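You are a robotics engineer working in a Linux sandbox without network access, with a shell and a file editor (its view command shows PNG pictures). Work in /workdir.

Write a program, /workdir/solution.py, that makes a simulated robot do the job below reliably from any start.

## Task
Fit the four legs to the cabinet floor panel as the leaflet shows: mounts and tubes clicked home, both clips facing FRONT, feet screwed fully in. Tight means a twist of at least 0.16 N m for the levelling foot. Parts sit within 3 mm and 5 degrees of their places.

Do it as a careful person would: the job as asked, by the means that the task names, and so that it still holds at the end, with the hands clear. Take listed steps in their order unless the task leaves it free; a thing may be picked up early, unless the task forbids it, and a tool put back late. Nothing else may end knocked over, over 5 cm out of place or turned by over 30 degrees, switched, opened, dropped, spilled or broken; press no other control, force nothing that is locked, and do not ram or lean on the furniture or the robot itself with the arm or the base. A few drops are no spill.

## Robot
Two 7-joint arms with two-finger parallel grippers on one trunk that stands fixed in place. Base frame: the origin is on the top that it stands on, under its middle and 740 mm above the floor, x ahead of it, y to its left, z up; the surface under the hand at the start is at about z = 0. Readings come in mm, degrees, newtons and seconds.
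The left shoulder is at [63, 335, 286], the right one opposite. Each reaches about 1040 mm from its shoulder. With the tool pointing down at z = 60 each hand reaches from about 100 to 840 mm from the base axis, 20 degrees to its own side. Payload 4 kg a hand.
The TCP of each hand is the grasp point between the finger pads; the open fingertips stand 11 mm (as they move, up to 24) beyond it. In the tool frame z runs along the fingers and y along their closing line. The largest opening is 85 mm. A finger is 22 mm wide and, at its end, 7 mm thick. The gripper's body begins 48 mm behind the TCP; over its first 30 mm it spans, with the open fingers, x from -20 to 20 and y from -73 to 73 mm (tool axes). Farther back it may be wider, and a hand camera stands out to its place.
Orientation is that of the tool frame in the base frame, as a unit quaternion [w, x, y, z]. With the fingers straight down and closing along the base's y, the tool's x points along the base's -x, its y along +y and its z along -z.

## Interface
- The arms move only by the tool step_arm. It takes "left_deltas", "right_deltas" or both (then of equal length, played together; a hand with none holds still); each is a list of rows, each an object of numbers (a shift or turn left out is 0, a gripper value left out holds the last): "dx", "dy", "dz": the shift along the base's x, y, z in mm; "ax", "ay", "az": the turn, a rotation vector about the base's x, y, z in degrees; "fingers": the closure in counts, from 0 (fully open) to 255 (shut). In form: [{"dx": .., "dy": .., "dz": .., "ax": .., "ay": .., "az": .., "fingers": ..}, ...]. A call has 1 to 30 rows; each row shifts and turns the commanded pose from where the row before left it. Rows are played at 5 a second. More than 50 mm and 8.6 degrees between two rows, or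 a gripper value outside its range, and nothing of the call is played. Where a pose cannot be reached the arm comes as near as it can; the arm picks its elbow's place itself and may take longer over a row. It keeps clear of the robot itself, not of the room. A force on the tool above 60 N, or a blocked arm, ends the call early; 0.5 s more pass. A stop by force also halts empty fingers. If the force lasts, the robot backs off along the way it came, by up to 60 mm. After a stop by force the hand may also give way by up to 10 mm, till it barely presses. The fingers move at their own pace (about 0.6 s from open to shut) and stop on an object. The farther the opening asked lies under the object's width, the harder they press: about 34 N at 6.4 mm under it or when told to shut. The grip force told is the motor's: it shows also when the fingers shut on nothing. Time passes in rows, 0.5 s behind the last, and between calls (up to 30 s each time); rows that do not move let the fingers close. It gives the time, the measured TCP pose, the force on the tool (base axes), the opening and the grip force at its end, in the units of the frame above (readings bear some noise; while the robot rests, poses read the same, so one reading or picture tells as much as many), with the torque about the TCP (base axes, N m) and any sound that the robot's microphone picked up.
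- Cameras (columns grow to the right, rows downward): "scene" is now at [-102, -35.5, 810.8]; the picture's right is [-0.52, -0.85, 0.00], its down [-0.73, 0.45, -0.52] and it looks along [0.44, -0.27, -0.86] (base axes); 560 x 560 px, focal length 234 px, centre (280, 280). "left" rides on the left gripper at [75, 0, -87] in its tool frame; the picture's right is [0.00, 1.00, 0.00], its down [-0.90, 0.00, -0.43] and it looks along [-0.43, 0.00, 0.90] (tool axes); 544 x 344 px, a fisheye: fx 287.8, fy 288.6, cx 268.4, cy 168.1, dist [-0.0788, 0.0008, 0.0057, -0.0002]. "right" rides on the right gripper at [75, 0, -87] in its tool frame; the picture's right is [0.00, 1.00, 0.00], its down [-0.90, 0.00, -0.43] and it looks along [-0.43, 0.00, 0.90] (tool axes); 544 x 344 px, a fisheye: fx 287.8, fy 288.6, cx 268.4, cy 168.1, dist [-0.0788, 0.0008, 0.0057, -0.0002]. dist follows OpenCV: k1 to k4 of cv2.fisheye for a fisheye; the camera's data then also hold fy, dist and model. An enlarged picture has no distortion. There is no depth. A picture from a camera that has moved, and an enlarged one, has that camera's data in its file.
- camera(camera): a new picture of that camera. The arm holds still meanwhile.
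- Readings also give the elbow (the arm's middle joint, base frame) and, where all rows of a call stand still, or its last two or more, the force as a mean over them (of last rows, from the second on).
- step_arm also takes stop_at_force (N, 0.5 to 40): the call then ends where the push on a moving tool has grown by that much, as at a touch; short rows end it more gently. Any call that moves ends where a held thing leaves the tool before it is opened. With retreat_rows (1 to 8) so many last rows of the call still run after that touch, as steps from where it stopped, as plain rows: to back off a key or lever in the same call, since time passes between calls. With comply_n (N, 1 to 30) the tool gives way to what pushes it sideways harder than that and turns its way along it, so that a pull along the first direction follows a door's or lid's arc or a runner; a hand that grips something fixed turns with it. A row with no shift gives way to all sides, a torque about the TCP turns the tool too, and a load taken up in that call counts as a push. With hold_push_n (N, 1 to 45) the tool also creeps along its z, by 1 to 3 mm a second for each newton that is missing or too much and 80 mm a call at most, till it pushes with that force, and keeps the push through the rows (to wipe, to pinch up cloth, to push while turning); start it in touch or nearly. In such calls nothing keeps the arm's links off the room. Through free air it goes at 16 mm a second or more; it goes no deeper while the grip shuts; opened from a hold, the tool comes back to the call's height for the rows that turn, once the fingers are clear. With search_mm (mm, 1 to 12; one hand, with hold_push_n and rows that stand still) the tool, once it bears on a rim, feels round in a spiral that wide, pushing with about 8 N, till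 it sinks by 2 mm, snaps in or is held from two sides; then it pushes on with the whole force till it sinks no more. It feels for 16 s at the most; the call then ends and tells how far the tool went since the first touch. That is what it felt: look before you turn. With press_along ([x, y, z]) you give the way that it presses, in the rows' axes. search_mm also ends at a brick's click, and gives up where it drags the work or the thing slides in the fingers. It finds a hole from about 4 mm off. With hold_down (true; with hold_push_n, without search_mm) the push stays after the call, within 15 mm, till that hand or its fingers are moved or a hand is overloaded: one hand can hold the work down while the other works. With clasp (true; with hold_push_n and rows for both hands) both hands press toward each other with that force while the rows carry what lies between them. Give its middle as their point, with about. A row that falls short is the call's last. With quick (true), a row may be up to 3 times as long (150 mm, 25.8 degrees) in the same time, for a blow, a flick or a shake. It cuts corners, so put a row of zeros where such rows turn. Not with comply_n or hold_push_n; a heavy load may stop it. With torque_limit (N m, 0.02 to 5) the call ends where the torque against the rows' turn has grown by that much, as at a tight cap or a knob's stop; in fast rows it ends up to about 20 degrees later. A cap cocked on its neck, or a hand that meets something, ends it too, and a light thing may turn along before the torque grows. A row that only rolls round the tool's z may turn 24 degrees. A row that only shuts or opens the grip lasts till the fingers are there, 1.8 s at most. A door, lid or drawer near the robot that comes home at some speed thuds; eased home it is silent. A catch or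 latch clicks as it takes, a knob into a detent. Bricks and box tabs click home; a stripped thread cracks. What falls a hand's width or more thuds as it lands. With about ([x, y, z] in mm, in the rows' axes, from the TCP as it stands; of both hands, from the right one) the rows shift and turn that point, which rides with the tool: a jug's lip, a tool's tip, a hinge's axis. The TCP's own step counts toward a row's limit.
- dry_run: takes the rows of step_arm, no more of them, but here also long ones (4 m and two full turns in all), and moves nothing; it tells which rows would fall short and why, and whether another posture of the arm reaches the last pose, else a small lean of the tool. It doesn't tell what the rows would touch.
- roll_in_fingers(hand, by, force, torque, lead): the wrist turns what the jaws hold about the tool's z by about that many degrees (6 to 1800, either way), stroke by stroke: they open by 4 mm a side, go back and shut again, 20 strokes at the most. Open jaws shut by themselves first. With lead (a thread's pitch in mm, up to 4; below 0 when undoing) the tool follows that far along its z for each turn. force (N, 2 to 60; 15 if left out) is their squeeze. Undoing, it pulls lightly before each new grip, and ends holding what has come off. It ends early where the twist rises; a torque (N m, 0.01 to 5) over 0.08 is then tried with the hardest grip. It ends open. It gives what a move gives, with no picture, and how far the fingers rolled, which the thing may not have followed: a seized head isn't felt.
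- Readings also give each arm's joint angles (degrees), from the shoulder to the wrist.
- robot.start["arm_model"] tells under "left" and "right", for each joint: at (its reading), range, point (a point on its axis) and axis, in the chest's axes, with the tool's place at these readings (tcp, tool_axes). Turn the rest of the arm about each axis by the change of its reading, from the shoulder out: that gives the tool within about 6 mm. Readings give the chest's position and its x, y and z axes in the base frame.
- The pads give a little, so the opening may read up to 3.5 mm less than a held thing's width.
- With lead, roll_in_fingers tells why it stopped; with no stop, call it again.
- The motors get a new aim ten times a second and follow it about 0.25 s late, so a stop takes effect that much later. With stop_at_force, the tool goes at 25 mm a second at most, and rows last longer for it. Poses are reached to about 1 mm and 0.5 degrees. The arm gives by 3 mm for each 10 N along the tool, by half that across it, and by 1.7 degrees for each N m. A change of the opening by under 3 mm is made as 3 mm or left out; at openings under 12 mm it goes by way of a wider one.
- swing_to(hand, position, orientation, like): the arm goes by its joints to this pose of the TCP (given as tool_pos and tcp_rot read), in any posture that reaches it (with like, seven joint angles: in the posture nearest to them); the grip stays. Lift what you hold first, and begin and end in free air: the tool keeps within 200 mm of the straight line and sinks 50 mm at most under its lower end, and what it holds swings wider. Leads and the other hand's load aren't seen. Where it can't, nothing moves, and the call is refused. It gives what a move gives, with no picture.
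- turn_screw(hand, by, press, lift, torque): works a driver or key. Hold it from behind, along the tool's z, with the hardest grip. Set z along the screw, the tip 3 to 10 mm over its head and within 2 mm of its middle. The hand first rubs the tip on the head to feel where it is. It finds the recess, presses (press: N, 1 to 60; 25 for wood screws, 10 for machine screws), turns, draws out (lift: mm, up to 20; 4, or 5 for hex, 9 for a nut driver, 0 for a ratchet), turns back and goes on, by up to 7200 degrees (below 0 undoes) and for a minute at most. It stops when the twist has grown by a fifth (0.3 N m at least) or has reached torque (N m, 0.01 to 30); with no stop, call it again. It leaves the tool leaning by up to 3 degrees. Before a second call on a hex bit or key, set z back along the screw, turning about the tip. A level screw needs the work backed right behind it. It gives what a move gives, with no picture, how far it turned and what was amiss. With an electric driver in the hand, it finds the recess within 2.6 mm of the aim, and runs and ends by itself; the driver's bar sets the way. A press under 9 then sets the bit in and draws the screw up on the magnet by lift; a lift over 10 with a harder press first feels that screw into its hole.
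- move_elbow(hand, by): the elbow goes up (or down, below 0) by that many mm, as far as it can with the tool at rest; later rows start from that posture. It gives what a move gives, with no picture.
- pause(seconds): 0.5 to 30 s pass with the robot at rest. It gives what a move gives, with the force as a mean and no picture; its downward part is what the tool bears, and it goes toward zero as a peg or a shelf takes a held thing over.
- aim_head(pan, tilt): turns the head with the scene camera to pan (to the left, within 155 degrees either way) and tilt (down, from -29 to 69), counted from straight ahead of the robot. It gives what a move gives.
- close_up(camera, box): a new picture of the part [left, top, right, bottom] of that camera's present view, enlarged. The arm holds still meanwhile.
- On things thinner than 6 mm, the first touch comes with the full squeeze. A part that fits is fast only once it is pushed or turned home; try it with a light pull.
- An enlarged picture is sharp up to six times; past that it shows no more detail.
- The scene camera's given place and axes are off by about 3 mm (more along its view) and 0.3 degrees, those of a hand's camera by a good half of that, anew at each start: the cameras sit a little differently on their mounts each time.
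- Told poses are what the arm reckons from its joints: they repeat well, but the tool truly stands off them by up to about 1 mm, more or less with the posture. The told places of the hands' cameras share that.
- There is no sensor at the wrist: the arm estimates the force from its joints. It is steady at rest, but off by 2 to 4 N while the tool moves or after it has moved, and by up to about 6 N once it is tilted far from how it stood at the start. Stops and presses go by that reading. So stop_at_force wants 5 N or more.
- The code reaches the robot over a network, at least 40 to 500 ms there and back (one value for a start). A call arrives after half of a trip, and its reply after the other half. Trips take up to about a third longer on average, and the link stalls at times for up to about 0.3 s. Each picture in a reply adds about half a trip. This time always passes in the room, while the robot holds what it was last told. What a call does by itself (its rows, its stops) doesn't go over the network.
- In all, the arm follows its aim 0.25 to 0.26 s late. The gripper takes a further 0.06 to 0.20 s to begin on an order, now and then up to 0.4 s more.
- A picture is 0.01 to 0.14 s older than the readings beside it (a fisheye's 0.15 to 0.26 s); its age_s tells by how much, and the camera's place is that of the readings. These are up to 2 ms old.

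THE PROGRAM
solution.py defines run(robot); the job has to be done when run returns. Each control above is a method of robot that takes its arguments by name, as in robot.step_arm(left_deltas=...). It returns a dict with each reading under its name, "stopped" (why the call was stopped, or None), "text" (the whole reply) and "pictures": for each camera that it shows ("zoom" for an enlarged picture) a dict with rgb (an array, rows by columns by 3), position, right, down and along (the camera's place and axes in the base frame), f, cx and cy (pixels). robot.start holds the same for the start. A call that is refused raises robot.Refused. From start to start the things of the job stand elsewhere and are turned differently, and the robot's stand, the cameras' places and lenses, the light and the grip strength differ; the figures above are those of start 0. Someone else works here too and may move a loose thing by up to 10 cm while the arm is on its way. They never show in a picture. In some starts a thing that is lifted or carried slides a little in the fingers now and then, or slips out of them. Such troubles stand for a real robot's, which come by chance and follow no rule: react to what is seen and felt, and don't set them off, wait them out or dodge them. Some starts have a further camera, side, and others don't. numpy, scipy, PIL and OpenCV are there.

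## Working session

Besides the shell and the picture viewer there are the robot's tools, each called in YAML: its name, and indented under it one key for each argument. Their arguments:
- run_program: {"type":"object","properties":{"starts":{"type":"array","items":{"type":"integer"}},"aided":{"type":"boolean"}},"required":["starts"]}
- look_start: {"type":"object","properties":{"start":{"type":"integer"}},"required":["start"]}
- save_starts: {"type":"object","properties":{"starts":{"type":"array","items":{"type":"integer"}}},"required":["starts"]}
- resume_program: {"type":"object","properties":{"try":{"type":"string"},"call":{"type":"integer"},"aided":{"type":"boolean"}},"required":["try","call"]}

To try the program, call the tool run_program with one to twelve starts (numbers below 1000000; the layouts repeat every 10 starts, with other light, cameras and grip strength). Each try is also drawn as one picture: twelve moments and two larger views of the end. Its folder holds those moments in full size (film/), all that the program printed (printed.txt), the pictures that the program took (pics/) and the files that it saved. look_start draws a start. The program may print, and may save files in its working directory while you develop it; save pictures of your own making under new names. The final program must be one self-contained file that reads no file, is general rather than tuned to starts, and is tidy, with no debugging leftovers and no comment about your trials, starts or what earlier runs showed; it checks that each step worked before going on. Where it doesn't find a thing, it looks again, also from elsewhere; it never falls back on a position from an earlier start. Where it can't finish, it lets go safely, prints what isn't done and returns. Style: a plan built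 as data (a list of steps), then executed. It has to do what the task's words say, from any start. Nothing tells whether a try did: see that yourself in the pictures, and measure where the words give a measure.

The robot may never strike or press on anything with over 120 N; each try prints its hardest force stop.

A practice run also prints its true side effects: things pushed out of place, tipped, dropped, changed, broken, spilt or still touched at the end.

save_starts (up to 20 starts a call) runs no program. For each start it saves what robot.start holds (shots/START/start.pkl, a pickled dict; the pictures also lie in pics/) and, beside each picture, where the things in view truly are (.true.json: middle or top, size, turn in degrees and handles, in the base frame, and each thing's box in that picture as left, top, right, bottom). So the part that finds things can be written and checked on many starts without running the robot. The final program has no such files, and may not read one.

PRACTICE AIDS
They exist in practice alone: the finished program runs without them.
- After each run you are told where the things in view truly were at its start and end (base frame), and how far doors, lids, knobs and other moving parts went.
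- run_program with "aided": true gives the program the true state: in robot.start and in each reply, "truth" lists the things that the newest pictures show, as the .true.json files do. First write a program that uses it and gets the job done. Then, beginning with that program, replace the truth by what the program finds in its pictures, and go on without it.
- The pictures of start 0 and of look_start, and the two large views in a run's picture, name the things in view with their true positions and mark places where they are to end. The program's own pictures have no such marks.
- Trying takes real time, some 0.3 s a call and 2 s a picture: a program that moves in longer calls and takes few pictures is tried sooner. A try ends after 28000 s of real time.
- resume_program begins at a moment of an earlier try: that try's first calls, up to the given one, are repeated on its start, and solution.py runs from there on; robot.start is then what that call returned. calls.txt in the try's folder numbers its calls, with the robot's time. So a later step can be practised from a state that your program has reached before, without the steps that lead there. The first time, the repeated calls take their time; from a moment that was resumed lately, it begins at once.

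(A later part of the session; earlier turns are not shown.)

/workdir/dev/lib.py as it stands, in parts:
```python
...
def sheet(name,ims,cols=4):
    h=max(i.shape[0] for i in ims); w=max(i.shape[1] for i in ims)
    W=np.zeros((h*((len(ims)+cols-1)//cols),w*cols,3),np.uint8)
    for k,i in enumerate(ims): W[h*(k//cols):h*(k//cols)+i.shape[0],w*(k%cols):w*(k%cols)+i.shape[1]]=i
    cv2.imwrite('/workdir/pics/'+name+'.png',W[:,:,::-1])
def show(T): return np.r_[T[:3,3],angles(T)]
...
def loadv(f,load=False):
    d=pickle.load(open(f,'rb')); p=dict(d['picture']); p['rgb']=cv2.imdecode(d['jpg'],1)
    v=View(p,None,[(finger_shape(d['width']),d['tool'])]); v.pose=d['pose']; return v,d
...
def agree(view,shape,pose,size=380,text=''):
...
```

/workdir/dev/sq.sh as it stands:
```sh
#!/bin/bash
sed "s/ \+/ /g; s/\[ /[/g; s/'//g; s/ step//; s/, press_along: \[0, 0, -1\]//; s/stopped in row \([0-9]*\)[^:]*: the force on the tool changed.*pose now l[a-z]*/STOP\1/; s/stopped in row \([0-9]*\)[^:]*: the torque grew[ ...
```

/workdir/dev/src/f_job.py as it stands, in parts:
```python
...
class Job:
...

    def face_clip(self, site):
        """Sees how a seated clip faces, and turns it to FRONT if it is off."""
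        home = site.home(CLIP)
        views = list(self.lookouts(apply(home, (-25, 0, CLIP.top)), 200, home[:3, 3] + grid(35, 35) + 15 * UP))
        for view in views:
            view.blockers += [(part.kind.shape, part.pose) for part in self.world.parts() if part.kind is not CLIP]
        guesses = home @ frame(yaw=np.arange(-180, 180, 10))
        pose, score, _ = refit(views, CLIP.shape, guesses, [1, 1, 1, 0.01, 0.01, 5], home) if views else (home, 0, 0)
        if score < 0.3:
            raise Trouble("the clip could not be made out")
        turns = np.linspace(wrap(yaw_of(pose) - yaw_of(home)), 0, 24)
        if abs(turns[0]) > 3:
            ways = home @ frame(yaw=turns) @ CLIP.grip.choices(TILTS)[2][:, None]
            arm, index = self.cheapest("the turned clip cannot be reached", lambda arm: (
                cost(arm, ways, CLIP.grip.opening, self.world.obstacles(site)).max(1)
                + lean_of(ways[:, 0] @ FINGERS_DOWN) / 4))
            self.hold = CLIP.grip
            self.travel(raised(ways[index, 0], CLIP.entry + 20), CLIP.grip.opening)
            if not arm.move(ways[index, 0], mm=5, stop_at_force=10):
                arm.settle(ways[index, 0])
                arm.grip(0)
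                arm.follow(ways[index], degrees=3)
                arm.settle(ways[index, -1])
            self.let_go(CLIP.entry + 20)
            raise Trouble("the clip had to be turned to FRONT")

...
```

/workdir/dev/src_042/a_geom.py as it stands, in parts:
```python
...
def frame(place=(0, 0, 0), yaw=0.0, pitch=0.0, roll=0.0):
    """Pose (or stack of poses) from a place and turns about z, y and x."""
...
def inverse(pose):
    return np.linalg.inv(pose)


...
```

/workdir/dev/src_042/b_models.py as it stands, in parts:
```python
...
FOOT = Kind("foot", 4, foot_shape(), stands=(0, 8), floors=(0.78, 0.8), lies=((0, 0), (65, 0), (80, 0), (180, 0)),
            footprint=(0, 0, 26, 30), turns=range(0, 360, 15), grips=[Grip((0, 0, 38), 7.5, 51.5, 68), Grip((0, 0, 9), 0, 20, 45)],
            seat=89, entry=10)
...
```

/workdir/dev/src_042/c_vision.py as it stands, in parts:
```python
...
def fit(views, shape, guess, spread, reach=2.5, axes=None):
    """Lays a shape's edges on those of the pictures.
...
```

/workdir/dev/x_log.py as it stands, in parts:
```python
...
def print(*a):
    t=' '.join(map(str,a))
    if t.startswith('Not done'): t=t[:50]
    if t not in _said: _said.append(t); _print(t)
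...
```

run_program:
  starts: [12,13,14,15,16,17,18,19]
  aided: true

```text
start 12: the program ran to its end; ended at 923 s after 434 calls; force stops 0; side effects: none; picture: runs/043_start12/film.png
truly, at the start (base frame, mm): toe kick clip middle [474.0, 140.0, 14.0], turned -79.0 degrees; toe kick clip middle [538.0, 237.0, 14.0], turned -77.0 degrees; leg mount middle [376.0, 174.0, 28.0], turned -2.0 degrees; leg tube middle [456.0, -325.0, 55.0], turned -96.0 degrees; levelling foot middle [589.0, -361.0, 22.0], turned 108.0 degrees; leg mount middle [379.0, 253.0, 28.0], turned -2.0 degrees; leg tube middle [377.0, -316.0, 55.0], turned -96.0 degrees; levelling foot middle [368.0, -396.0, 30.0], turned -96.0 degrees; leg mount middle [262.0, 178.0, 28.0], turned -2.0 degrees; leg tube middle [297.0, -308.0, 55.0], turned -96.0 degrees; levelling foot middle [289.0, -388.0, 30.0], turned -96.0 degrees; leg mount middle [265.0, 258.0, 28.0], turned -2.0 degrees; leg tube middle [218.0, -300.0, 55.0], turned -96.0 degrees; levelling foot middle [209.0, -379.0, 30.0], turned -96.0 degrees; cabinet floor panel middle [370.0, -80.0, 10.0], turned -90.0 degrees; leaflet middle [642.0, -34.0, 133.0], turned -91.0 degrees
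truly, at the end (base frame, mm): toe kick clip middle [291.0, 15.0, 62.0], turned -89.0 degrees; toe kick clip middle [292.0, -175.0, 62.0], turned -89.0 degrees; leg mount middle [456.0, -175.0, 28.0], turned -90.0 degrees; leg tube middle [456.0, -175.0, 73.0], turned -90.0 degrees; levelling foot middle [456.0, 15.0, 131.0], turned 153.0 degrees; leg mount middle [296.0, -175.0, 28.0], turned 90.0 degrees; leg tube middle [456.0, 15.0, 73.0], turned -89.0 degrees; levelling foot middle [456.0, -175.0, 131.0], turned -66.0 degrees; leg mount middle [456.0, 15.0, 28.0], turned -90.0 degrees; leg tube middle [296.0, -175.0, 73.0], turned -90.0 degrees; levelling foot middle [296.0, 15.0, 131.0], turned 84.0 degrees; leg mount middle [296.0, 15.0, 28.0], turned -90.0 degrees; leg tube middle [296.0, 15.0, 73.0], turned -89.0 degrees; levelling foot middle [296.0, -175.0, 131.0], turned -50.0 degrees; beaded slat middle [245.0, 488.0, 15.0], turned -89.0 degrees; beaded slat middle [315.0, 486.0, 15.0], turned -91.0 degrees
> mount way [382. 250. 161.]
click the front right mount home: the mount slipped out of the fingers
> tube lift [ 377. -316.  119.]
click the back left tube home: the tube did not go home
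> clip err 5
slide the front left clip on: the clip did not go home
> clip way [424. -49. 158.]
slide the front right clip on: the clip slipped out of the fingers
slide the front right clip on: the clip had to be laid down another way
set the front left foot in: the clip had to be turned to FRONT
> foot way [ 353. -233.  144.]
set the front left foot in: the foot slipped out of the fingers
All four legs are fitted.
sim 923 real 671 calls 434 ssssssss

start 13: the program ran to its end; ended at 1022 s after 434 calls; force stops 0; side effects: none; picture: runs/043_start13/film.png
truly, at the start (base frame, mm): toe kick clip middle [368.0, 25.0, 14.0], turned -92.0 degrees; toe kick clip middle [479.0, 79.0, 14.0], turned -83.0 degrees; leg mount middle [260.0, 24.0, 28.0], turned 14.0 degrees; leg tube middle [439.0, -442.0, 55.0], turned -88.0 degrees; levelling foot middle [118.0, -430.0, 22.0], turned 83.0 degrees; leg mount middle [240.0, 102.0, 28.0], turned 14.0 degrees; leg tube middle [359.0, -445.0, 55.0], turned -88.0 degrees; levelling foot middle [571.0, -541.0, 22.0], turned 175.0 degrees; leg mount middle [149.0, -4.0, 28.0], turned 14.0 degrees; leg tube middle [279.0, -448.0, 55.0], turned -88.0 degrees; levelling foot middle [99.0, -525.0, 22.0], turned 123.0 degrees; leg mount middle [129.0, 73.0, 28.0], turned 14.0 degrees; leg tube middle [199.0, -450.0, 55.0], turned -88.0 degrees; levelling foot middle [425.0, -565.0, 22.0], turned -26.0 degrees; leaflet middle [604.0, -230.0, 133.0], turned -90.0 degrees; drilled block middle [320.0, -486.0, 15.0], turned -88.0 degrees
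truly, at the end (base frame, mm): toe kick clip middle [241.0, -325.0, 62.0], turned -88.0 degrees; toe kick clip middle [241.0, -135.0, 62.0], turned -89.0 degrees; leg mount middle [246.0, -325.0, 28.0], turned -90.0 degrees; leg tube middle [406.0, -135.0, 73.0], turned -89.0 degrees; levelling foot middle [246.0, -135.0, 131.0], turned -172.0 degrees; leg mount middle [406.0, -135.0, 28.0], turned 90.0 degrees; leg tube middle [406.0, -325.0, 73.0], turned -90.0 degrees; levelling foot middle [406.0, -135.0, 131.0], turned -140.0 degrees; leg mount middle [406.0, -325.0, 28.0], turned -90.0 degrees; leg tube middle [246.0, -135.0, 73.0], turned 0.0 degrees; levelling foot middle [406.0, -325.0, 131.0], turned -161.0 degrees; leg mount middle [246.0, -135.0, 28.0], turned 90.0 degrees; leg tube middle [246.0, -325.0, 73.0], turned 1.0 degrees; levelling foot middle [95.0, -273.0, 18.0], turned 19.0 degrees; beaded slat middle [265.0, 336.0, 15.0], turned -91.0 degrees; beaded slat middle [335.0, 338.0, 15.0], turned -89.0 degrees
> mount way [351. -59. 114.]
click the back left mount home: the mount slipped out of the fingers
> tube lift [ 439. -442.  112.]
> clip err -8
slide the front right clip on: the fingers missed the clip
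slide the front right clip on: the clip did not go home
> foot way [ 387. -294.  194.]
set the back right foot in: the foot slipped out of the fingers
set the back right foot in: the foot cannot be reached
set the front left foot in: the clip had to be turned to FRONT
set the front right foot in: the foot cannot be reached
Not done: set the front right foot in; take the ha
sim 1022 real 728 calls 434 sssssssst

start 14: the program ran to its end; ended at 1454 s after 592 calls; force stops 0; side effects: none; picture: runs/043_start14/film.png
truly, at the start (base frame, mm): toe kick clip middle [382.0, -143.0, 14.0], turned -96.0 degrees; toe kick clip middle [482.0, -86.0, 14.0], turned -99.0 degrees; leg mount middle [288.0, -129.0, 28.0], turned 4.0 degrees; leg tube middle [409.0, -622.0, 55.0], turned -93.0 degrees; levelling foot middle [404.0, -702.0, 30.0], turned -93.0 degrees; leg mount middle [282.0, -49.0, 28.0], turned 4.0 degrees; leg tube middle [329.0, -617.0, 55.0], turned -93.0 degrees; levelling foot middle [-1.0, -607.0, 22.0], turned 75.0 degrees; leg mount middle [174.0, -137.0, 28.0], turned 4.0 degrees; leg tube middle [249.0, -613.0, 55.0], turned -93.0 degrees; levelling foot middle [91.0, -638.0, 22.0], turned -178.0 degrees; leg mount middle [168.0, -57.0, 28.0], turned 4.0 degrees; leg tube middle [169.0, -608.0, 55.0], turned -93.0 degrees; levelling foot middle [18.0, -439.0, 22.0], turned -1.0 degrees; cup hinge middle [431.0, 138.0, 42.0], turned -93.0 degrees; drilled block middle [287.0, -655.0, 15.0], turned -93.0 degrees
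truly, at the end (base frame, mm): toe kick clip middle [191.0, -286.0, 62.0], turned -90.0 degrees; toe kick clip middle [191.0, -475.0, 62.0], turned -90.0 degrees; leg mount middle [196.0, -285.0, 28.0], turned 90.0 degrees; leg tube middle [196.0, -285.0, 73.0], turned 90.0 degrees; levelling foot middle [356.0, -285.0, 131.0], turned -32.0 degrees; leg mount middle [356.0, -475.0, 28.0], turned -90.0 degrees; leg tube middle [356.0, -285.0, 73.0], turned -91.0 degrees; levelling foot middle [196.0, -475.0, 131.0], turned 106.0 degrees; leg mount middle [196.0, -475.0, 28.0], turned -90.0 degrees; leg tube middle [356.0, -475.0, 73.0], turned 90.0 degrees; levelling foot middle [356.0, -475.0, 131.0], turned -38.0 degrees; leg mount middle [356.0, -285.0, 28.0], turned -90.0 degrees; leg tube middle [196.0, -475.0, 73.0], turned 0.0 degrees; levelling foot middle [196.0, -285.0, 131.0], turned -166.0 degrees; leaflet middle [554.0, 503.0, 133.0], turned -90.0 degrees; drilled block middle [287.0, -655.0, 15.0], turned -93.0 degrees
> mount lift [ 287. -129.   91.]
click the front left mount home: the mount slipped out of the fingers
> tube way [ 327. -448.  179.]
click the back right tube home: the tube slipped out of the fingers
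click the back right tube home: the tube did not go home
click the back right tube home: the tube has to be gripped anew
click the back right tube home: the tube had to be laid down another way
> clip err -8
> clip way [ 442. -263.  250.]
slide the front right clip on: the clip slipped out of the fingers
slide the front right clip on: the clip had to be laid down another way
slide the front right clip on: the clip did not go home
slide the front right clip on: the clip has to be gripped anew
set the back right foot in: the fingers missed the foot
set the front left foot in: the clip had to be turned to FRONT
> foot way [  88. -461.  118.]
set the front left foot in: the foot slipped out of the fingers
All four legs are fitted.
sim 1454 real 972 calls 592 ssssstssst

start 15: the program ran to its end; ended at 1061 s after 472 calls; force stops 0; side effects: none; picture: runs/043_start15/film.png
truly, at the start (base frame, mm): toe kick clip middle [456.0, 72.0, 14.0], turned -113.0 degrees; toe kick clip middle [383.0, 143.0, 14.0], turned -86.0 degrees; leg mount middle [229.0, 88.0, 28.0], turned 1.0 degrees; leg tube middle [453.0, -359.0, 55.0], turned -91.0 degrees; levelling foot middle [575.0, -415.0, 22.0], turned 121.0 degrees; leg mount middle [228.0, 168.0, 28.0], turned 1.0 degrees; leg tube middle [373.0, -358.0, 55.0], turned -91.0 degrees; levelling foot middle [373.0, -480.0, 22.0], turned -106.0 degrees; leg mount middle [115.0, 87.0, 28.0], turned 1.0 degrees; leg tube middle [293.0, -356.0, 55.0], turned -91.0 degrees; levelling foot middle [138.0, -186.0, 22.0], turned 87.0 degrees; leg mount middle [114.0, 167.0, 28.0], turned 1.0 degrees; leg tube middle [213.0, -355.0, 55.0], turned -91.0 degrees; levelling foot middle [74.0, -455.0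, 22.0], turned 129.0 degrees; cabinet floor panel middle [320.0, -130.0, 10.0], turned -90.0 degrees; leaflet middle [604.0, -130.0, 133.0], turned -90.0 degrees
truly, at the end (base frame, mm): toe kick clip middle [242.0, -35.0, 62.0], turned -89.0 degrees; toe kick clip middle [242.0, -226.0, 62.0], turned -89.0 degrees; leg mount middle [246.0, -35.0, 28.0], turned -90.0 degrees; leg tube middle [406.0, -225.0, 73.0], turned -90.0 degrees; levelling foot middle [406.0, -225.0, 131.0], turned 149.0 degrees; leg mount middle [406.0, -225.0, 28.0], turned -90.0 degrees; leg tube middle [406.0, -35.0, 73.0], turned -90.0 degrees; levelling foot middle [246.0, -35.0, 131.0], turned -17.0 degrees; leg mount middle [406.0, -35.0, 28.0], turned 90.0 degrees; leg tube middle [246.0, -225.0, 73.0], turned -90.0 degrees; levelling foot middle [246.0, -225.0, 131.0], turned -81.0 degrees; leg mount middle [246.0, -225.0, 28.0], turned 90.0 degrees; leg tube middle [246.0, -35.0, 73.0], turned -92.0 degrees; levelling foot middle [305.0, 141.0, 22.0], turned 171.0 degrees; beaded slat middle [265.0, 436.0, 15.0], turned -91.0 degrees; beaded slat middle [335.0, 438.0, 15.0], turned -89.0 degrees
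> mount way [302.  84. 160.]
click the back right mount home: the mount slipped out of the fingers
> tube way [ 292. -314.  203.]
click the front right tube home: the tube slipped out of the fingers
> clip err 5
slide the front left clip on: the clip did not go home
slide the front right clip on: the fingers missed the clip
slide the front right clip on: the clip did not go home
set the back left foot in: the foot did not go home
set the front left foot in: the clip had to be turned to FRONT
> foot way [ 183. -216.  154.]
set the front right foot in: the foot slipped out of the fingers
set the front right foot in: the foot had to be laid down another way
All four legs are fitted.
sim 1061 real 741 calls 472 sssssssst

start 16: the program ran to its end; ended at 1098 s after 424 calls; force stops 0; side effects: none; picture: runs/043_start16/film.png
truly, at the start (base frame, mm): toe kick clip middle [469.0, 60.0, 14.0], turned -80.0 degrees; toe kick clip middle [498.0, 155.0, 14.0], turned -118.0 degrees; leg mount middle [357.0, 103.0, 28.0], turned 19.0 degrees; leg tube middle [495.0, -390.0, 55.0], turned -88.0 degrees; levelling foot middle [548.0, -471.0, 22.0], turned 100.0 degrees; leg mount middle [331.0, 178.0, 28.0], turned 19.0 degrees; leg tube middle [415.0, -393.0, 55.0], turned -88.0 degrees; levelling foot middle [418.0, -473.0, 30.0], turned -88.0 degrees; leg mount middle [249.0, 65.0, 28.0], turned 19.0 degrees; leg tube middle [335.0, -396.0, 55.0], turned -88.0 degrees; levelling foot middle [338.0, -476.0, 30.0], turned -88.0 degrees; leg mount middle [223.0, 141.0, 28.0], turned 19.0 degrees; leg tube middle [255.0, -399.0, 55.0], turned -88.0 degrees; levelling foot middle [77.0, -453.0, 22.0], turned 134.0 degrees; leaflet middle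 [650.0, -187.0, 133.0], turned -90.0 degrees; drilled block middle [377.0, -435.0, 15.0], turned -88.0 degrees
truly, at the end (base frame, mm): toe kick clip middle [291.0, -82.0, 62.0], turned -114.0 degrees; toe kick clip middle [365.0, -176.0, 40.0], turned -180.0 degrees; leg mount middle [296.0, -275.0, 28.0], turned 90.0 degrees; leg tube middle [456.0, -84.0, 73.0], turned -90.0 degrees; levelling foot middle [548.0, -471.0, 22.0], turned 100.0 degrees; leg mount middle [456.0, -274.0, 28.0], turned -90.0 degrees; leg tube middle [296.0, -85.0, 73.0], turned 1.0 degrees; levelling foot middle [418.0, -473.0, 30.0], turned -88.0 degrees; leg mount middle [456.0, -84.0, 28.0], turned 90.0 degrees; leg tube middle [456.0, -274.0, 73.0], turned -90.0 degrees; levelling foot middle [338.0, -476.0, 30.0], turned -88.0 degrees; leg mount middle [296.0, -85.0, 28.0], turned -90.0 degrees; leg tube middle [296.0, -275.0, 73.0], turned 0.0 degrees; levelling foot middle [77.0, -453.0, 22.0], turned 134.0 degrees; beaded slat middle [245.0, 388.0, 15.0], turned -89.0 degrees; beaded slat middle [315.0, 386.0, 15.0], turned -91.0 degrees
> mount way [319.  21. 115.]
click the back left mount home: the mount slipped out of the fingers
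> tube way [ 494. -286.  201.]
click the back left tube home: the tube slipped out of the fingers
> clip err -25
> clip way [ 260. -275.  174.]
slide the front right clip on: the clip slipped out of the fingers
slide the front right clip on: the clip had to be laid down another way
slide the front right clip on: the fingers missed the clip
Not done: slide the front right clip on; set the b
sim 1098 real 813 calls 424 sssstsssst

start 17: the program ran to its end; ended at 833 s after 417 calls; force stops 0; side effects: none; picture: runs/043_start17/film.png
truly, at the start (base frame, mm): toe kick clip middle [452.0, -99.0, 14.0], turned -72.0 degrees; toe kick clip middle [459.0, -4.0, 14.0], turned -116.0 degrees; leg mount middle [345.0, -85.0, 28.0], turned 2.0 degrees; leg tube middle [449.0, -555.0, 55.0], turned -93.0 degrees; levelling foot middle [557.0, -594.0, 22.0], turned -124.0 degrees; leg mount middle [342.0, -5.0, 28.0], turned 2.0 degrees; leg tube middle [369.0, -551.0, 55.0], turned -93.0 degrees; levelling foot middle [58.0, -569.0, 22.0], turned -65.0 degrees; leg mount middle [231.0, -90.0, 28.0], turned 2.0 degrees; leg tube middle [289.0, -547.0, 55.0], turned -93.0 degrees; levelling foot middle [119.0, -655.0, 22.0], turned -158.0 degrees; leg mount middle [228.0, -10.0, 28.0], turned 2.0 degrees; leg tube middle [210.0, -543.0, 55.0], turned -93.0 degrees; levelling foot middle [80.0, -463.0, 22.0], turned 180.0 degrees; drilled board middle [286.0, -47.0, 10.0], turned -88.0 degrees; drilled block middle [327.0, -589.0, 15.0], turned -93.0 degrees
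truly, at the end (base frame, mm): toe kick clip middle [241.0, -236.0, 62.0], turned -89.0 degrees; toe kick clip middle [241.0, -426.0, 62.0], turned -89.0 degrees; leg mount middle [246.0, -426.0, 28.0], turned -90.0 degrees; leg tube middle [406.0, -425.0, 73.0], turned -90.0 degrees; levelling foot middle [406.0, -235.0, 131.0], turned -79.0 degrees; leg mount middle [406.0, -235.0, 28.0], turned -90.0 degrees; leg tube middle [406.0, -235.0, 73.0], turned -90.0 degrees; levelling foot middle [246.0, -426.0, 131.0], turned -4.0 degrees; leg mount middle [246.0, -236.0, 28.0], turned 90.0 degrees; leg tube middle [246.0, -236.0, 73.0], turned 1.0 degrees; levelling foot middle [406.0, -425.0, 131.0], turned -97.0 degrees; leg mount middle [406.0, -425.0, 28.0], turned -90.0 degrees; leg tube middle [246.0, -426.0, 73.0], turned -90.0 degrees; levelling foot middle [246.0, -236.0, 131.0], turned -34.0 degrees; leaflet middle [603.0, 553.0, 133.0], turned -90.0 degrees; drilled block middle [327.0, -589.0, 15.0], turned -93.0 degrees
> mount way [ 240. -136.  104.]
click the front left mount home: the mount slipped out of the fingers
> tube way [ 307. -509.  203.]
click the front left tube home: the tube slipped out of the fingers
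slide the front left clip on: the clip was not where it had been seen
> clip err -25
> clip lift [468.  -9.  71.]
slide the front right clip on: the clip slipped out of the fingers
slide the front right clip on: the clip did not go home
set the front left foot in: the clip had to be turned to FRONT
> foot lift [  82. -472.   76.]
set the front left foot in: the foot slipped out of the fingers
All four legs are fitted.
sim 833 real 580 calls 417 ssssssss

start 18: the program ran to its end; ended at 1069 s after 461 calls; force stops 0; side effects: none; picture: runs/043_start18/film.png
truly, at the start (base frame, mm): toe kick clip middle [433.0, 50.0, 14.0], turned -97.0 degrees; toe kick clip middle [592.0, 126.0, 14.0], turned -73.0 degrees; leg mount middle [312.0, 76.0, 28.0], turned 4.0 degrees; leg tube middle [490.0, -402.0, 55.0], turned -90.0 degrees; levelling foot middle [580.0, -506.0, 22.0], turned 127.0 degrees; leg mount middle [306.0, 155.0, 28.0], turned 4.0 degrees; leg tube middle [410.0, -401.0, 55.0], turned -90.0 degrees; levelling foot middle [410.0, -481.0, 30.0], turned -90.0 degrees; leg mount middle [198.0, 67.0, 28.0], turned 4.0 degrees; leg tube middle [330.0, -401.0, 55.0], turned -90.0 degrees; levelling foot middle [330.0, -481.0, 30.0], turned -90.0 degrees; leg mount middle [192.0, 147.0, 28.0], turned 4.0 degrees; leg tube middle [250.0, -401.0, 55.0], turned -90.0 degrees; levelling foot middle [169.0, -418.0, 22.0], turned -164.0 degrees; drilled block middle [370.0, -441.0, 15.0], turned -90.0 degrees; leaflet middle [654.0, -180.0, 133.0], turned -90.0 degrees
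truly, at the end (base frame, mm): toe kick clip middle [291.0, -85.0, 62.0], turned -89.0 degrees; toe kick clip middle [292.0, -275.0, 62.0], turned -90.0 degrees; leg mount middle [296.0, -275.0, 28.0], turned -90.0 degrees; leg tube middle [456.0, -275.0, 73.0], turned -90.0 degrees; levelling foot middle [456.0, -85.0, 131.0], turned 172.0 degrees; leg mount middle [456.0, -85.0, 28.0], turned -90.0 degrees; leg tube middle [296.0, -85.0, 73.0], turned 2.0 degrees; levelling foot middle [296.0, -85.0, 131.0], turned -18.0 degrees; leg mount middle [456.0, -275.0, 28.0], turned -90.0 degrees; leg tube middle [456.0, -85.0, 73.0], turned 0.0 degrees; levelling foot middle [456.0, -275.0, 131.0], turned -60.0 degrees; leg mount middle [296.0, -85.0, 28.0], turned -90.0 degrees; leg tube middle [296.0, -275.0, 73.0], turned 1.0 degrees; levelling foot middle [296.0, -275.0, 131.0], turned -120.0 degrees; beaded slat middle [245.0, 388.0, 15.0], turned -89.0 degrees; beaded slat middle [315.0, 386.0, 15.0], turned -91.0 degrees
> mount lift [306. 156.  89.]
click the back left mount home: the mount slipped out of the fingers
> tube way [ 432. -108.  183.]
click the back left tube home: the tube slipped out of the fingers
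click the back left tube home: the tube has to be gripped anew
> clip lift [439.  49.  63.]
slide the front left clip on: the clip slipped out of the fingers
> clip err -25
slide the front right clip on: the fingers missed the clip
set the front left foot in: the clip had to be turned to FRONT
> foot lift [ 410. -481.   86.]
set the front left foot in: the foot slipped out of the fingers
set the front right foot in: the clip had to be turned to FRONT
All four legs are fitted.
sim 1069 real 714 calls 461 sssstssss

start 19: the program ran to its end; ended at 1192 s after 470 calls; force stops 0; side effects: none; picture: runs/043_start19/film.png
truly, at the start (base frame, mm): toe kick clip middle [398.0, -269.0, 14.0], turned -96.0 degrees; toe kick clip middle [464.0, -186.0, 14.0], turned -77.0 degrees; leg mount middle [238.0, -237.0, 28.0], turned -6.0 degrees; leg tube middle [390.0, -702.0, 55.0], turned -90.0 degrees; levelling foot middle [495.0, -775.0, 22.0], turned -43.0 degrees; leg mount middle [246.0, -157.0, 28.0], turned -6.0 degrees; leg tube middle [310.0, -702.0, 55.0], turned -90.0 degrees; levelling foot middle [71.0, -468.0, 22.0], turned -124.0 degrees; leg mount middle [125.0, -225.0, 28.0], turned -6.0 degrees; leg tube middle [230.0, -702.0, 55.0], turned -90.0 degrees; levelling foot middle [-3.0, -640.0, 22.0], turned -100.0 degrees; leg mount middle [133.0, -146.0, 28.0], turned -6.0 degrees; leg tube middle [150.0, -702.0, 55.0], turned -90.0 degrees; levelling foot middle [31.0, -772.0, 22.0], turned 102.0 degrees; battery pack middle [830.0, 20.0, 297.0], turned -130.0 degrees; bench driver middle [837.0, -170.0, 299.0], turned 0.0 degrees
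truly, at the end (base frame, mm): toe kick clip middle [191.0, -575.0, 62.0], turned -89.0 degrees; toe kick clip middle [191.0, -384.0, 62.0], turned -89.0 degrees; leg mount middle [356.0, -574.0, 28.0], turned -90.0 degrees; leg tube middle [196.0, -574.0, 73.0], turned -179.0 degrees; levelling foot middle [356.0, -384.0, 131.0], turned -13.0 degrees; leg mount middle [356.0, -384.0, 28.0], turned -90.0 degrees; leg tube middle [196.0, -384.0, 73.0], turned 0.0 degrees; levelling foot middle [196.0, -384.0, 131.0], turned 62.0 degrees; leg mount middle [196.0, -384.0, 28.0], turned -90.0 degrees; leg tube middle [356.0, -384.0, 73.0], turned 90.0 degrees; levelling foot middle [196.0, -574.0, 131.0], turned -69.0 degrees; leg mount middle [196.0, -574.0, 28.0], turned -90.0 degrees; leg tube middle [356.0, -574.0, 73.0], turned -90.0 degrees; levelling foot middle [356.0, -574.0, 131.0], turned 162.0 degrees; drilled block middle [270.0, -742.0, 15.0], turned -90.0 degrees; cabinet floor panel middle [271.0, -479.0, 10.0], turned -90.0 degrees
> mount lift [ 241. -233.   85.]
click the back right mount home: the mount slipped out of the fingers
> tube way [ 291. -645.  202.]
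click the back left tube home: the tube slipped out of the fingers
click the back left tube home: the tube had to be laid down another way
> clip err -25
> clip lift [ 402. -268.   73.]
slide the front right clip on: the clip slipped out of the fingers
set the front left foot in: the clip had to be turned to FRONT
> foot lift [  71. -478.   84.]
set the front left foot in: the foot slipped out of the fingers
All four legs are fitted.
sim 1192 real 792 calls 470 sssstsssps
```

```bash
cd /workdir/dev; export OMP_NUM_THREADS=1 OPENBLAS_NUM_THREADS=1
grep -h "face_clip" ../runs/043_start*/log.txt | cut -c8-90 | tr '\n' ';' | sed 's/face_clip//g; s/TROUBLE the clip had to be turned to FRONT/T/g'; echo; awk '/===== set the back left foot/{n++} n>=1&&n<=2' ../runs/043_start15/log.txt | awk '/back right/{exit} {print}' | ./sq.sh 215
```

```text
 T score 0.96 n 263; yaw 0.7 score 0.94 n 265; yaw 0.9 score 0.95 n 264; yaw 0.7 score 0.86 n 263; T score 0.78 n 250; yaw 1.4 score 0.84 n 247; yaw 0.6 score 0.78 n 242; yaw 0.2 score 0.76 n 238; yaw 0.6 score 0.79 n 244; yaw 0.7 score 0.81 n 249; yaw 0.4 score 0.80 n 243; yaw 0.5 score 0.78 n 241; yaw 0.8 score 0.81 n 243; yaw 0.8 score 0.83 n 250; yaw 0.6 score 0.82 n 247; yaw 0.7 score 0.81 n 241; T score 0.74 n 261; yaw 0.3 score 0.88 n 242; yaw 0.4 score 0.73 n 262; yaw 0.6 score 0.82 n 282; T score 0.91 n 270; yaw 1.2 score 0.84 n 271; yaw 1.3 score 0.85 n 254; yaw 1.7 score 0.81 n 238; yaw 1.1 score 0.85 n 253; T score 0.85 n 274; yaw 1.0 score 0.85 n 250; yaw 0.6 score 0.90 n 253; yaw 1.3 score 0.89 n 253; T score 0.85 n 267; yaw 0.6 score 0.92 n 271; yaw 0.5 score 0.90 n 273; T score 0.84 n 244; yaw 0.8 score 0.89 n 244; T score 0.73 n 237; yaw 0.7 score 0.80 n 282; yaw 0.8 score 0.80 n 294; yaw 1.1 score 0.81 n 241;
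 688.6 ===== set the back left foot in call 311
 688.6 choose right [74.5 -456.4 -0. -0. -0. 0. ] grasp [-90. 38. 0.] cost 7.3 
 699.2 #312 l 26 [271.1 541.7 329.1 44.7 0.1 0.1] F [2. 1. -1.1] T [0.0, 0.03, 0.15] w 54.5 0 J -5 -2 38 104 1 77 -1 
 702.2 #313 swin l 0 {hand: left} [270.9 541.6 328.8 44.7 0.1 0.1] F [1.1 1.1 -1.4] T [0.05, 0.15, 0.01] w 54.5 0 J -35 -1 9 103 0 77 0 
 703.6 #314 r 1 [60. -629.8 330.5 -89.8 0.2 0. ] F [1.2 1.7 0.9] T [-0.24, -0.12, -0.04] w 68.4 0 J -63 -1 26 103 0 78 0 
 706.1 #315 r 9 [74.1 -464.4 109.2 -89.8 38.2 0.1] F [-0.8 -0.8 3.1] T [-0.31, -0.25, -0.2] w 68.4 0 J -69 32 24 129 -11 60 14 foot(74,-455,22)129/0
 706.1 sight [74.7 -455.3 0.4 -0. 0. 0. ] d [0.2 1.1 0.4 0. 0. 0. ] s 0.90 n 168
 707.9 #317 r 2 [74.9 -465.4 100.1 -89.8 38.2 0.1] F [0.2 1.2 0.9] T [-0.31, -0.08, -0.05] w 68.4 0 J -69 33 24 129 -11 58 14 foot(74,-455,22)129/0
 711.0 #318 r 12 {stop_at_f: 12} [75. -464.3 49.7 -90.4 37.8 -0.1] F [0.4 -0.1 3.3] T [-0.26, -0.03, 0.0] w 68.4 0 J -72 42 21 130 -16 49 17 foot(74,-455,22)129/0
 712.6 #319 r 1 [75.1 -464.4 49.7 -90.4 37.8 -0.1] F [0.4 0. 3.3] T [-0.28, -0.04, 0.01] w 51.6 32 J -72 42 21 130 -16 49 17 foot(75,-455,22)129/1
 714.7 #320 r 7 [74.8 -464.2 89.5 -90.4 37.8 -0.1] F [0.5 1.5 -0.1] T [-0.15, 0.01, -0.14] w 51.6 32 J -70 35 23 130 -12 56 15 foot(75,-455,62)129/1
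 714.7 L foot [3.3 -1.7 -17. -90.4 44.7 -0.3] s 0.57 n 132
 722.7 #323 r 30 [450.3 -223.3 175.2 81. 43.4 -0.2] F [2.6 0.2 3. ] T [0.31, -0.01, -0.42] w 51.6 33 J 26 44 -18 86 37 91 24 tube(406,-225,73)-90/0 ount(406,-225,28)-90/0 foot(448,-235,149)-60/6
 725.6 #324 r 11 [399. -26.7 195.7 119.3 44.6 -0.6] F [4.4 0.4 2.3] T [0.4, 0.41, -0.38] w 51.6 33 J 49 46 -27 81 48 95 31 tube(406,-35,73)-90/0 ount(406,-35,28)90/0 foot(405,-38,169)-21/7
 725.6 L foot [3. -1.5 -17.5 -90.4 44.2 -0.3] s 0.70 n 135
 725.6 sight [406.4 -35.5 28.6 0.1 0. 0. ] d [1.5 -0.5 0.6 0. 0. -0. ] s 0.87 n 248
 728.1 #327 r 4 [400.1 -28. 174.5 119.9 44.3 -0.2] F [2.5 -0.5 3.3] T [0.43, 0.24, -0.34] w 51.6 32 J 49 47 -27 83 49 92 29 tube(406,-35,73)-90/0 ount(406,-35,28)90/0 foot(406,-39,148)-21/7
 731.2 #328 r 12 {stop_at_f: 8} [400.6 -27.5 166.2 119.8 44.5 -0.3] F [4.7 -1.2 9.5] T [0.33, 0.33, -0.41] w 51.6 32 J 49 48 -26 83 49 92 29 tube(406,-35,73)-90/0 ount(406,-35,28)90/0 foot(407,-38,140)-21/7
 733.1 #329 r 5 {stop_at_f: 15} [400.1 -26.5 166.2 119.7 44.9 -0.4] F [3.6 2.3 1.4] T [0.02, 0.31, -0.47] w 51.6 33 J 50 48 -26 82 49 92 29 stopped in row 5 (right hand): the force on the tool changed by as muc tube
 735.0 #330 r 6 [400.3 -26.8 190.3 119.7 45. -0.5] F [5.3 -0.4 -1. ] T [0.15, 0.29, -0.54] w 51.6 32 J 50 46 -26 81 48 94 31 tube(406,-35,73)-90/0 ount(406,-35,28)90/0 foot(407,-38,164)-21/8
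 735.0 ===== set the back left foot in call 330
 736.5 #331 r 3 [400.4 -27.8 195.8 119.7 44.3 -0.5] F [3.2 0.6 0.1] T [0.02, 0.05, -0.28] w 51.6 32 J 49 45 -27 81 48 94 31 tube(406,-35,73)-90/0 ount(406,-35,28)90/0 foot(407,-39,170)-21/7
 736.5 L foot [2.5 -1.4 -18.8 -90.4 44.3 -0.3] s 0.67 n 135
 736.5 sight [406.5 -35.6 28.7 0.1 -0. 0. ] d [0.1 -0.1 0.7 0. -0. -0. ] s 0.87 n 246
 739.0 #334 r 4 [399.5 -26.3 174.4 119.2 44.3 -0.4] F [4.3 0. 1.9] T [0.27, 0.33, -0.29] w 51.6 32 J 49 47 -26 82 48 93 29 tube(406,-35,73)-90/0 ount(406,-35,28)90/0 foot(406,-37,148)-21/7
 742.1 #335 r 12 {stop_at_f: 8} [399.8 -26.1 166.1 119.5 44.5 -0.3] F [3. 2.3 9.1] T [-0.03, 0.15, -0.26] w 51.6 32 J 50 48 -26 82 48 92 29 tube(406,-35,73)-90/0 ount(406,-35,28)90/0 foot(406,-37,140)-21/8
 743.9 #336 r 5 {stop_at_f: 15} [399.6 -25.1 165.8 119.2 44.8 -0.3] F [4.4 1.2 4. ] T [0.31, 0.57, -0.6] w 51.6 32 J 50 48 -25 82 48 92 29 stopped in row 5 (right hand): the force on the tool changed by as muc tube(
 745.9 #337 r 6 [399.8 -25.5 191.2 119.2 44.8 -0.3] F [2.8 1.2 1.2] T [-0.1, 0.23, -0.29] w 51.6 32 J 50 46 -26 81 48 95 31 tube(406,-35,73)-90/0 ount(406,-35,28)90/0 foot(406,-37,165)-21/9
```

```bash
cd /workdir/dev; export OMP_NUM_THREADS=1 OPENBLAS_NUM_THREADS=1
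awk '/#337 /{n=1} n' ../runs/043_start15/log.txt | awk '/===== set the back right/{exit} {print}' | sed 's/J [-0-9 ]*//; s/tube([^ ]* //; s/ount([^ ]* //'| ./sq.sh 200; grep -h "foot(305\|foot(30[0-9],1" ../runs/043_start15/log.txt | head -2 | ./sq.sh; sed -n 337,350p ../runs/043_start15/calls.txt | cut -c1-100
```

```text
 745.9 #337 r 6 [399.8 -25.5 191.2 119.2 44.8 -0.3] F [2.8 1.2 1.2] T [-0.1, 0.23, -0.29] w 51.6 32 foot(406,-37,165)-21/9
 745.9 ===== set the back left foot in call 337
 747.3 #338 r 3 [399.6 -26.3 196. 119.8 44.2 -0.2] F [4.6 0.4 -0.1] T [-0.07, 0.42, -0.37] w 51.6 32 foot(406,-37,170)-21/9
 747.3 L foot [2.9 -1.5 -19.4 -90.4 44.8 -0.2] s 0.62 n 136
 747.3 sight [406.6 -35.4 28.6 0.1 -0. 0. ] d [0. 0.2 0.6 0. -0. -0. ] s 0.87 n 250
 749.8 #341 r 4 [399.4 -26.3 175.7 119.8 44.8 -0.1] F [5.1 0.2 1.1] T [0.33, 0.31, -0.42] w 51.6 33 foot(406,-38,150)-21/9
 752.9 #342 r 12 {stop_at_f: 8} [399.9 -26.3 166. 119.9 45. -0.1] F [4.7 0.5 5.9] T [-0.03, 0.57, -0.39] w 51.6 32 foot(406,-38,140)-21/9
 754.6 #343 r 1 [400.1 -26.1 165.8 119.9 44.9 -0.1] F [4.1 0.7 1.3] T [-0.03, 0.45, -0.36] w 68.4 0 heard: thud ount(406,-35,28)90/0
 756.6 #344 r 6 [399.5 -26.5 223.9 119.5 44.8 -0.1] F [3. 0.1 0. ] T [0.08, 0.12, -0.39] w 68.4 0 ount(406,-35,28)90/0
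337 745.9 s step_arm
338 747.3 s step_arm
339 747.6 s close_up
340 748.0 s close_up
341 749.8 s step_arm
342 752.9 s step_arm
343 754.6 s step_arm
344 756.6 s step_arm
345 766.1 s step_arm
346 768.0 s step_arm
347 768.2 s close_up
348 769.6 s step_arm
349 772.6 s step_arm
350 774.2 s step_arm
```

```bash
cd /workdir/dev; export OMP_NUM_THREADS=1 OPENBLAS_NUM_THREADS=1
awk '/===== slide the front right/{n=1} n' ../runs/043_start13/log.txt | awk '/===== set the back left/{exit} {print}' | sed 's/ J [-0-9 ]*/ /; s/ T \[[^]]*\]//; s/tube([^ ]* //; s/ount([^ ]* //'| ./sq.sh 150 | head -48
```

```text
 556.6 ===== slide the front right clip on call 248
 556.6 choose right [372.3 24.3 -0. -2.1 0. 0. ] grasp [0. 22. 0.] cost 5.0 
 559.0 #249 r 8 [378.2 23.7 89.9 -2.1 22. 0.1] F [0.2 -0.6 -0.3] w 54.0 0 clip(368,25,14)-92/0
 559.0 sight [374.4 24.5 0.8 -1.4 0. 0. ] d [2.1 0.2 0.8 0. 0. 0.7] s 0.90 n 225
 560.8 #251 r 2 [380.6 24.5 80.7 -1.5 21.9 0.2] F [-0.3 0. 0.5] w 54.0 0 clip(387,10,14)-90/0
 563.8 #252 r 11 {stop_at_f: 12} [380.6 24.1 30.2 -1.8 22.1 -0.4] F [1.3 0.7 0.3] w 54.0 0 
 565.3 #253 r 1 [380.7 24.2 30.4 -1.8 22.1 -0.4] F [1.3 0.7 0.3] w 0.0 33 
 566.7 #254 r 1 [380.7 24.2 30.3 -1.8 22.1 -0.4] F [1.3 0.7 0.3] w 54.3 0 
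 568.7 #255 r 6 [381. 24.7 91.2 -1.8 22.1 -0.4] F [-0.1 2.7 -1.3] w 54.3 0 
 570.1 #256 r 1 [381. 24.6 91. -1.8 22.1 -0.4] F [-0.2 2.7 -1.3] w 85.1 0 
 572.5 #257 r 8 [374. 25.7 178.7 -29.9 -15. 0.4] F [0. -0.4 -0.6] w 85.1 0 
 578.3 #259 r 23 [344.2 52.4 174.4 135. -0.1 -0.5] F [-0.1 0.3 -1.4] w 85.1 0 
 580.1 #260 move r 0 {hand: right, by: 22.63} [344.4 52.4 174.6 135. -0.1 -0.5] F [0.5 0. -1.3] w 85.1 0 
 580.1 locate clip [374.4 24.5 16.8] -> [420. -8.7 54.1] lean 104 s 0.30 15s 
 580.1 LOOK_ROUND clip 
 595.7 #262 r 23 [390.2 16.1 287.7 -30.1 -15. 0.3] F [0.2 1.7 -0.7] w 85.1 0 
 595.7 blobs clip 429,-30/78 269,-36/121 498,-186/245 479,268/435
 598.4 #264 r 5 [429.2 -30.3 189.9 -29.4 -15.1 -0.3] F [0.8 0.4 0. ] w 85.1 0 clip(434,-28,14)-79/0
 604.2 #266 r 23 [399.6 -1.8 186.3 135.1 0.1 -0.1] F [-0.4 -0.1 -0.2] w 85.1 0 clip(434,-28,14)-79/0
 604.2 locate clip [429.4 -30.7 28. ] -> [439. -28.4 13.9] lean 1 s 0.73 24s clip(434,-28,14)-79/0
 604.2 ===== slide the front right clip on call 267
 604.2 choose left [439. -28.7 -2.1 10.6 0.1 -1.4] grasp [0. -7. 0.] cost 6.9 
 623.5 #268 r 30 [59.5 -629. 331.1 -90.6 -0.2 0.4] F [0.7 0.1 -0.6] w 85.1 0 
 624.5 #269 r 1 [59.7 -629.1 331. -90.4 -0.1 0.2] F [0.8 0.1 -0.5] w 85.1 0 
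 627.2 #270 swin r 0 {hand: right} [59.7 -629. 331.1 -90.4 -0.1 0.2] F [0.1 0.4 0.4] w 85.1 0 
 628.4 #271 l 1 [272. 541.5 329.6 44.8 0.4 -0.2] F [-1.4 1.1 -1.5] w 54.3 0 
 633.2 #272 l 20 [436.9 -28. 87.6 10.7 -7. -1.5] F [-2.1 2.7 0.4] w 54.3 0 clip(434,-28,14)-79/0
 633.2 sight [439.5 -27.4 -0.6 11. 0.1 -1.4] d [0.4 1.4 1.4 0. 0. 0.3] s 0.88 n 225
 635.0 #274 l 2 [438. -27.5 79. 11.2 -7. -1.5] F [-1.9 2.4 0.4] w 54.3 0 clip(434,-28,14)-79/0
 638.0 #275 l 11 {stop_at_f: 12} [438.2 -27.5 29.2 11.2 -6.7 -1.3] F [-2. 2.9 0.7] w 54.3 0 clip(434,-28,14)-79/0
 639.9 #276 l 1 [438.4 -27.7 29.5 11.2 -6.7 -1.3] F [-1.9 3.1 0.7] w 42.6 42 clip(434,-29,14)-80/0
 642.1 #277 l 7 [438. -27. 70.1 11.2 -6.7 -1.3] F [-1. -0.1 -1.4] w 42.6 41 clip(434,-29,54)-80/0
 642.1 L clip [-1.5 -0.2 -16.4 1. -7.6 -1.3] s 0.90 n 189
 647.6 #279 l 20 [242.5 -279. 204.3 2.4 -7.7 -1.2] F [-0.8 0.6 1.2] w 42.6 41 clip(238,-280,189)-89/1
 647.6 L clip [-1.5 -0.2 -16.4 1. -7.5 -1.4] s 0.85 n 189
 647.6 sight [245. -324.5 28.1 0.8 -0. -0. ] d [-0.5 0.1 0.1 -0. -0. 0. ] s 0.65 n 230
 651.4 #282 l 9 [244.9 -324.4 152.9 2.5 -7.4 -1.4] F [-0.3 1.5 0.2] w 42.6 41 clip(241,-325,138)-89/1 tube(246,-325,73)1/0
 652.4 #283 l 1 [244.8 -324.5 153.1 2.5 -7.4 -1.4] F [-0.3 1.6 0. ] w 42.6 41 clip(240,-325,138)-89/1 tube(246,-325,73)1/0
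 653.4 #284 l 1 [243.9 -323.5 154.4 2.5 -7.5 -1. ] F [-0.3 1. -1.3] w 42.6 42 clip(240,-324,139)-89/1 tube(246,-325,73)1/0
 654.6 #285 l 1 [244.7 -324.5 153.2 2.5 -7.3 -1.5] F [-0.2 1.4 -0.9] w 42.6 41 clip(240,-325,138)-89/1 tube(246,-325,73)1/0
 657.8 #286 l 12 {stop_at_f: 8} [244.3 -324.4 140.6 2.5 -7.4 -1.5] F [-0.1 0.3 1.2] w 42.6 42 clip(240,-325,125)-89/1 tube(246,-325,73)1/0
 661.3 #287 l 27 {stop_at_f: 15} [244.4 -324.5 121.5 2.6 -7.7 -1.4] F [-0.2 1.3 1.4] w 42.6 41 stopped in row 14 (left hand): the force on the tool ch
 664.0 #288 l 9 [244.2 -323.9 169.3 2.6 -7.5 -1.4] F [-1.8 0.9 -1.1] w 42.6 41 clip(240,-325,154)-88/1 tube(246,-325,73)1/0
 664.0 ===== slide the front right clip on call 288
 666.0 #289 l 5 [242.8 -279.8 204.7 2.6 -7.5 -1.4] F [-0.5 2. -0.6] w 42.6 41 clip(238,-280,189)-88/1
 666.0 L clip [-1.5 -0.2 -16.4 1. -7.3 -1.4] s 0.85 n 189
 666.0 sight [245.8 -324.4 28. 0.8 -0. -0. ] d [0.8 0.2 -0. -0. -0. 0. ] s 0.63 n 231
 669.5 #292 l 8 [244.7 -323.2 153.4 2.6 -7.5 -1.4] F [-0.4 0.7 -1.6] w 42.6 41 clip(240,-324,138)-88/1 tube(246,-325,73)1/0
```

```bash
cd /workdir/dev; export OMP_NUM_THREADS=1 OPENBLAS_NUM_THREADS=1
cat > t43.py <<'E'
from lib import *
ims=[]
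for n in ('v321','v325'):
    v,d=loadv('/workdir/runs/043_start15/%s_sight_load.pkl'%n)
    ims.append(agree(v,FOOT.shape,d['fit'],500,'fit %.2f'%d['score']))
    t=[t for t in d['truth'] if 'foot' in t['name'] and np.linalg.norm(np.array(t['centre'])-d['tool'][:3,3])<50][0]; print(t, show(d['fit']))
    if n=='v321':
        g=frame((75,-455,62-22.5)); p,s,c=fit([v],FOOT.shape,g,[2,2,2,.5,.5,.01]); print(show(p),s); local=inverse(d['tool'])@p
    p,s,c=fit([v],FOOT.shape,d['tool']@local,[1,1,1,.5,.5,.01]); print(show(p),s)
    ims.append(agree(v,FOOT.shape,p,500,'true %.2f'%s))
sheet('m1',ims,4)
E
python3 t43.py; grep -h "sight_load foot" ../runs/04[1-3]*/log.txt ../runs/039*/log.txt | ./sq.sh | awk '{print $4,$5,$6,$8,$11}' | tr -d '[]' | awk '{printf "%s/%s ", $4,$5}' | fold -w 200 | head -12
```

```text
0.9/0.92 0.7/s -0.2/0.94 -0.2/0.94 0.3/0.63 0.2/0.94 29.9/0.82 30.2/0.82 0.4/0.66 -0.6/0.92 -0.4/0.58 -0.3/0.84 14.2/0.88 -53.2/s -53.9/0.56 29.9/0.83 29.9/s -0.2/0.71 -0.3/0.93 -0.2/0.94 -0.3/0.94 6.
7/0.82 37.6/0.70 37.9/s 41.8/0.74 41.5/0.61 -0.6/0.90 -0.7/0.94 6.4/0.82 6.2/0.91 14.2/0.90 13.9/0.61 37.5/0.80 36.8/0.69 -0.2/0.93 -0.5/0.93 -0./s -0.1/s 14.4/0.89 13.7/0.90 30.1/0.83 30.1/0.82 -0./0
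.74 -0.4/0.93 -0.2/0.93 0.2/0.93 -0./0.51 -0.2/0.94 29.4/0.82 29.6/0.83 0.1/0.94 0.3/0.93 -0.1/0.83 -0.3/0.74 -0.4/s -0.6/0.94 44.5/0.60 -0.2/s 0.1/0.93 0./0.94 -0./0.93 37.5/0.78 0.8/0.69 -0.1/0.93 -
21.4/0.96 47.3/0.69 46.3/0.67 0.5/0.46 0./0.94 13.5/0.89 12.9/0.91 0.4/0.73 -0.3/0.93 -0.5/0.74 -0.5/0.94 13.6/0.89 -34.2/0.93 -37.7/0.92 29.9/s 29.9/s 0.5/0.73 -0.4/0.91 -0.2/0.89 22./0.84 22./0.86 3
8./0.81 37.9/0.81 0./0.93 -0.1/0.94 -14.9/0.94 -15.4/0.95 42.6/0.75 38.6/0.78 38.6/0.81 13.9/0.89 13.7/s 44.7/0.57 44.2/0.70 44.3/0.67 44.8/0.62 -0./0.90 -0.1/0.78 0.5/0.87 0.3/0.94 6.7/0.93 36.6/0.43
 38.6/0.74 0.1/0.94 -0./0.94 0./s 0.3/0.94 -21.9/s -22.1/0.95 13.2/0.90 13.6/0.90 -0.6/0.92 -0.6/0.94 7.3/0.84 7.1/0.91 0.2/0.93 0.2/0.84 37.5/0.80 36.6/0.67 -0.3/0.94 -0.3/0.93 -0./0.91 -0.4/0.93 30.
1/0.82 30.2/0.83 -0./0.94 0.2/0.94 -0.4/0.84 -0.1/0.94 -0.1/0.94 -0.1/0.94 13.8/0.89 13.4/0.89 30./0.82 30./0.81 -0.4/0.92 -0.1/0.93 -0.2/0.90 -0.2/s 6.2/0.92 6./0.94 29./0.82 28.9/0.83 0.7/0.46 0.4/0
.93 -21.6/0.95 -21.6/0.94 0.7/s -0.1/0.94 13.9/0.89 13.4/s -0.1/0.87 -0.7/s 0.1/0.71 0.1/0.84 42.7/s 42.9/0.76 13.5/0.89 13.2/0.90 -0.3/0.94 0.1/0.94 -0.2/0.93 -0.4/0.94 37.3/0.81 37.3/0.80 13.5/0.89 
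13.6/0.90 -0.4/0.93 -0.7/0.94 -0.2/0.94 0.1/s 37.4/0.81 37.4/0.81 -0.5/0.84 -0.9/0.94 Traceback (most recent call last):
  File "/workdir/dev/t43.py", line 4, in <module>
    v,d=loadv('/workdir/runs/043_start15/%s_sight_load.pkl'%n)
        ~~~~~^^^^^^^^^^^^^^^^^^^^^^^^^^^^^^^^^^^^^^^^^^^^^^^^^
  File "/workdir/dev/lib.py", line 35, in loadv
    d=pickle.load(open(f,'rb')); p=dict(d['picture']); p['rgb']=cv2.imdecode(d['jpg'],1)
                  ~~~~^^^^^^^^
FileNotFoundError: [Errno 2] No such file or directory: '/workdir/runs/043_start15/v321_sight_load.pkl'
```

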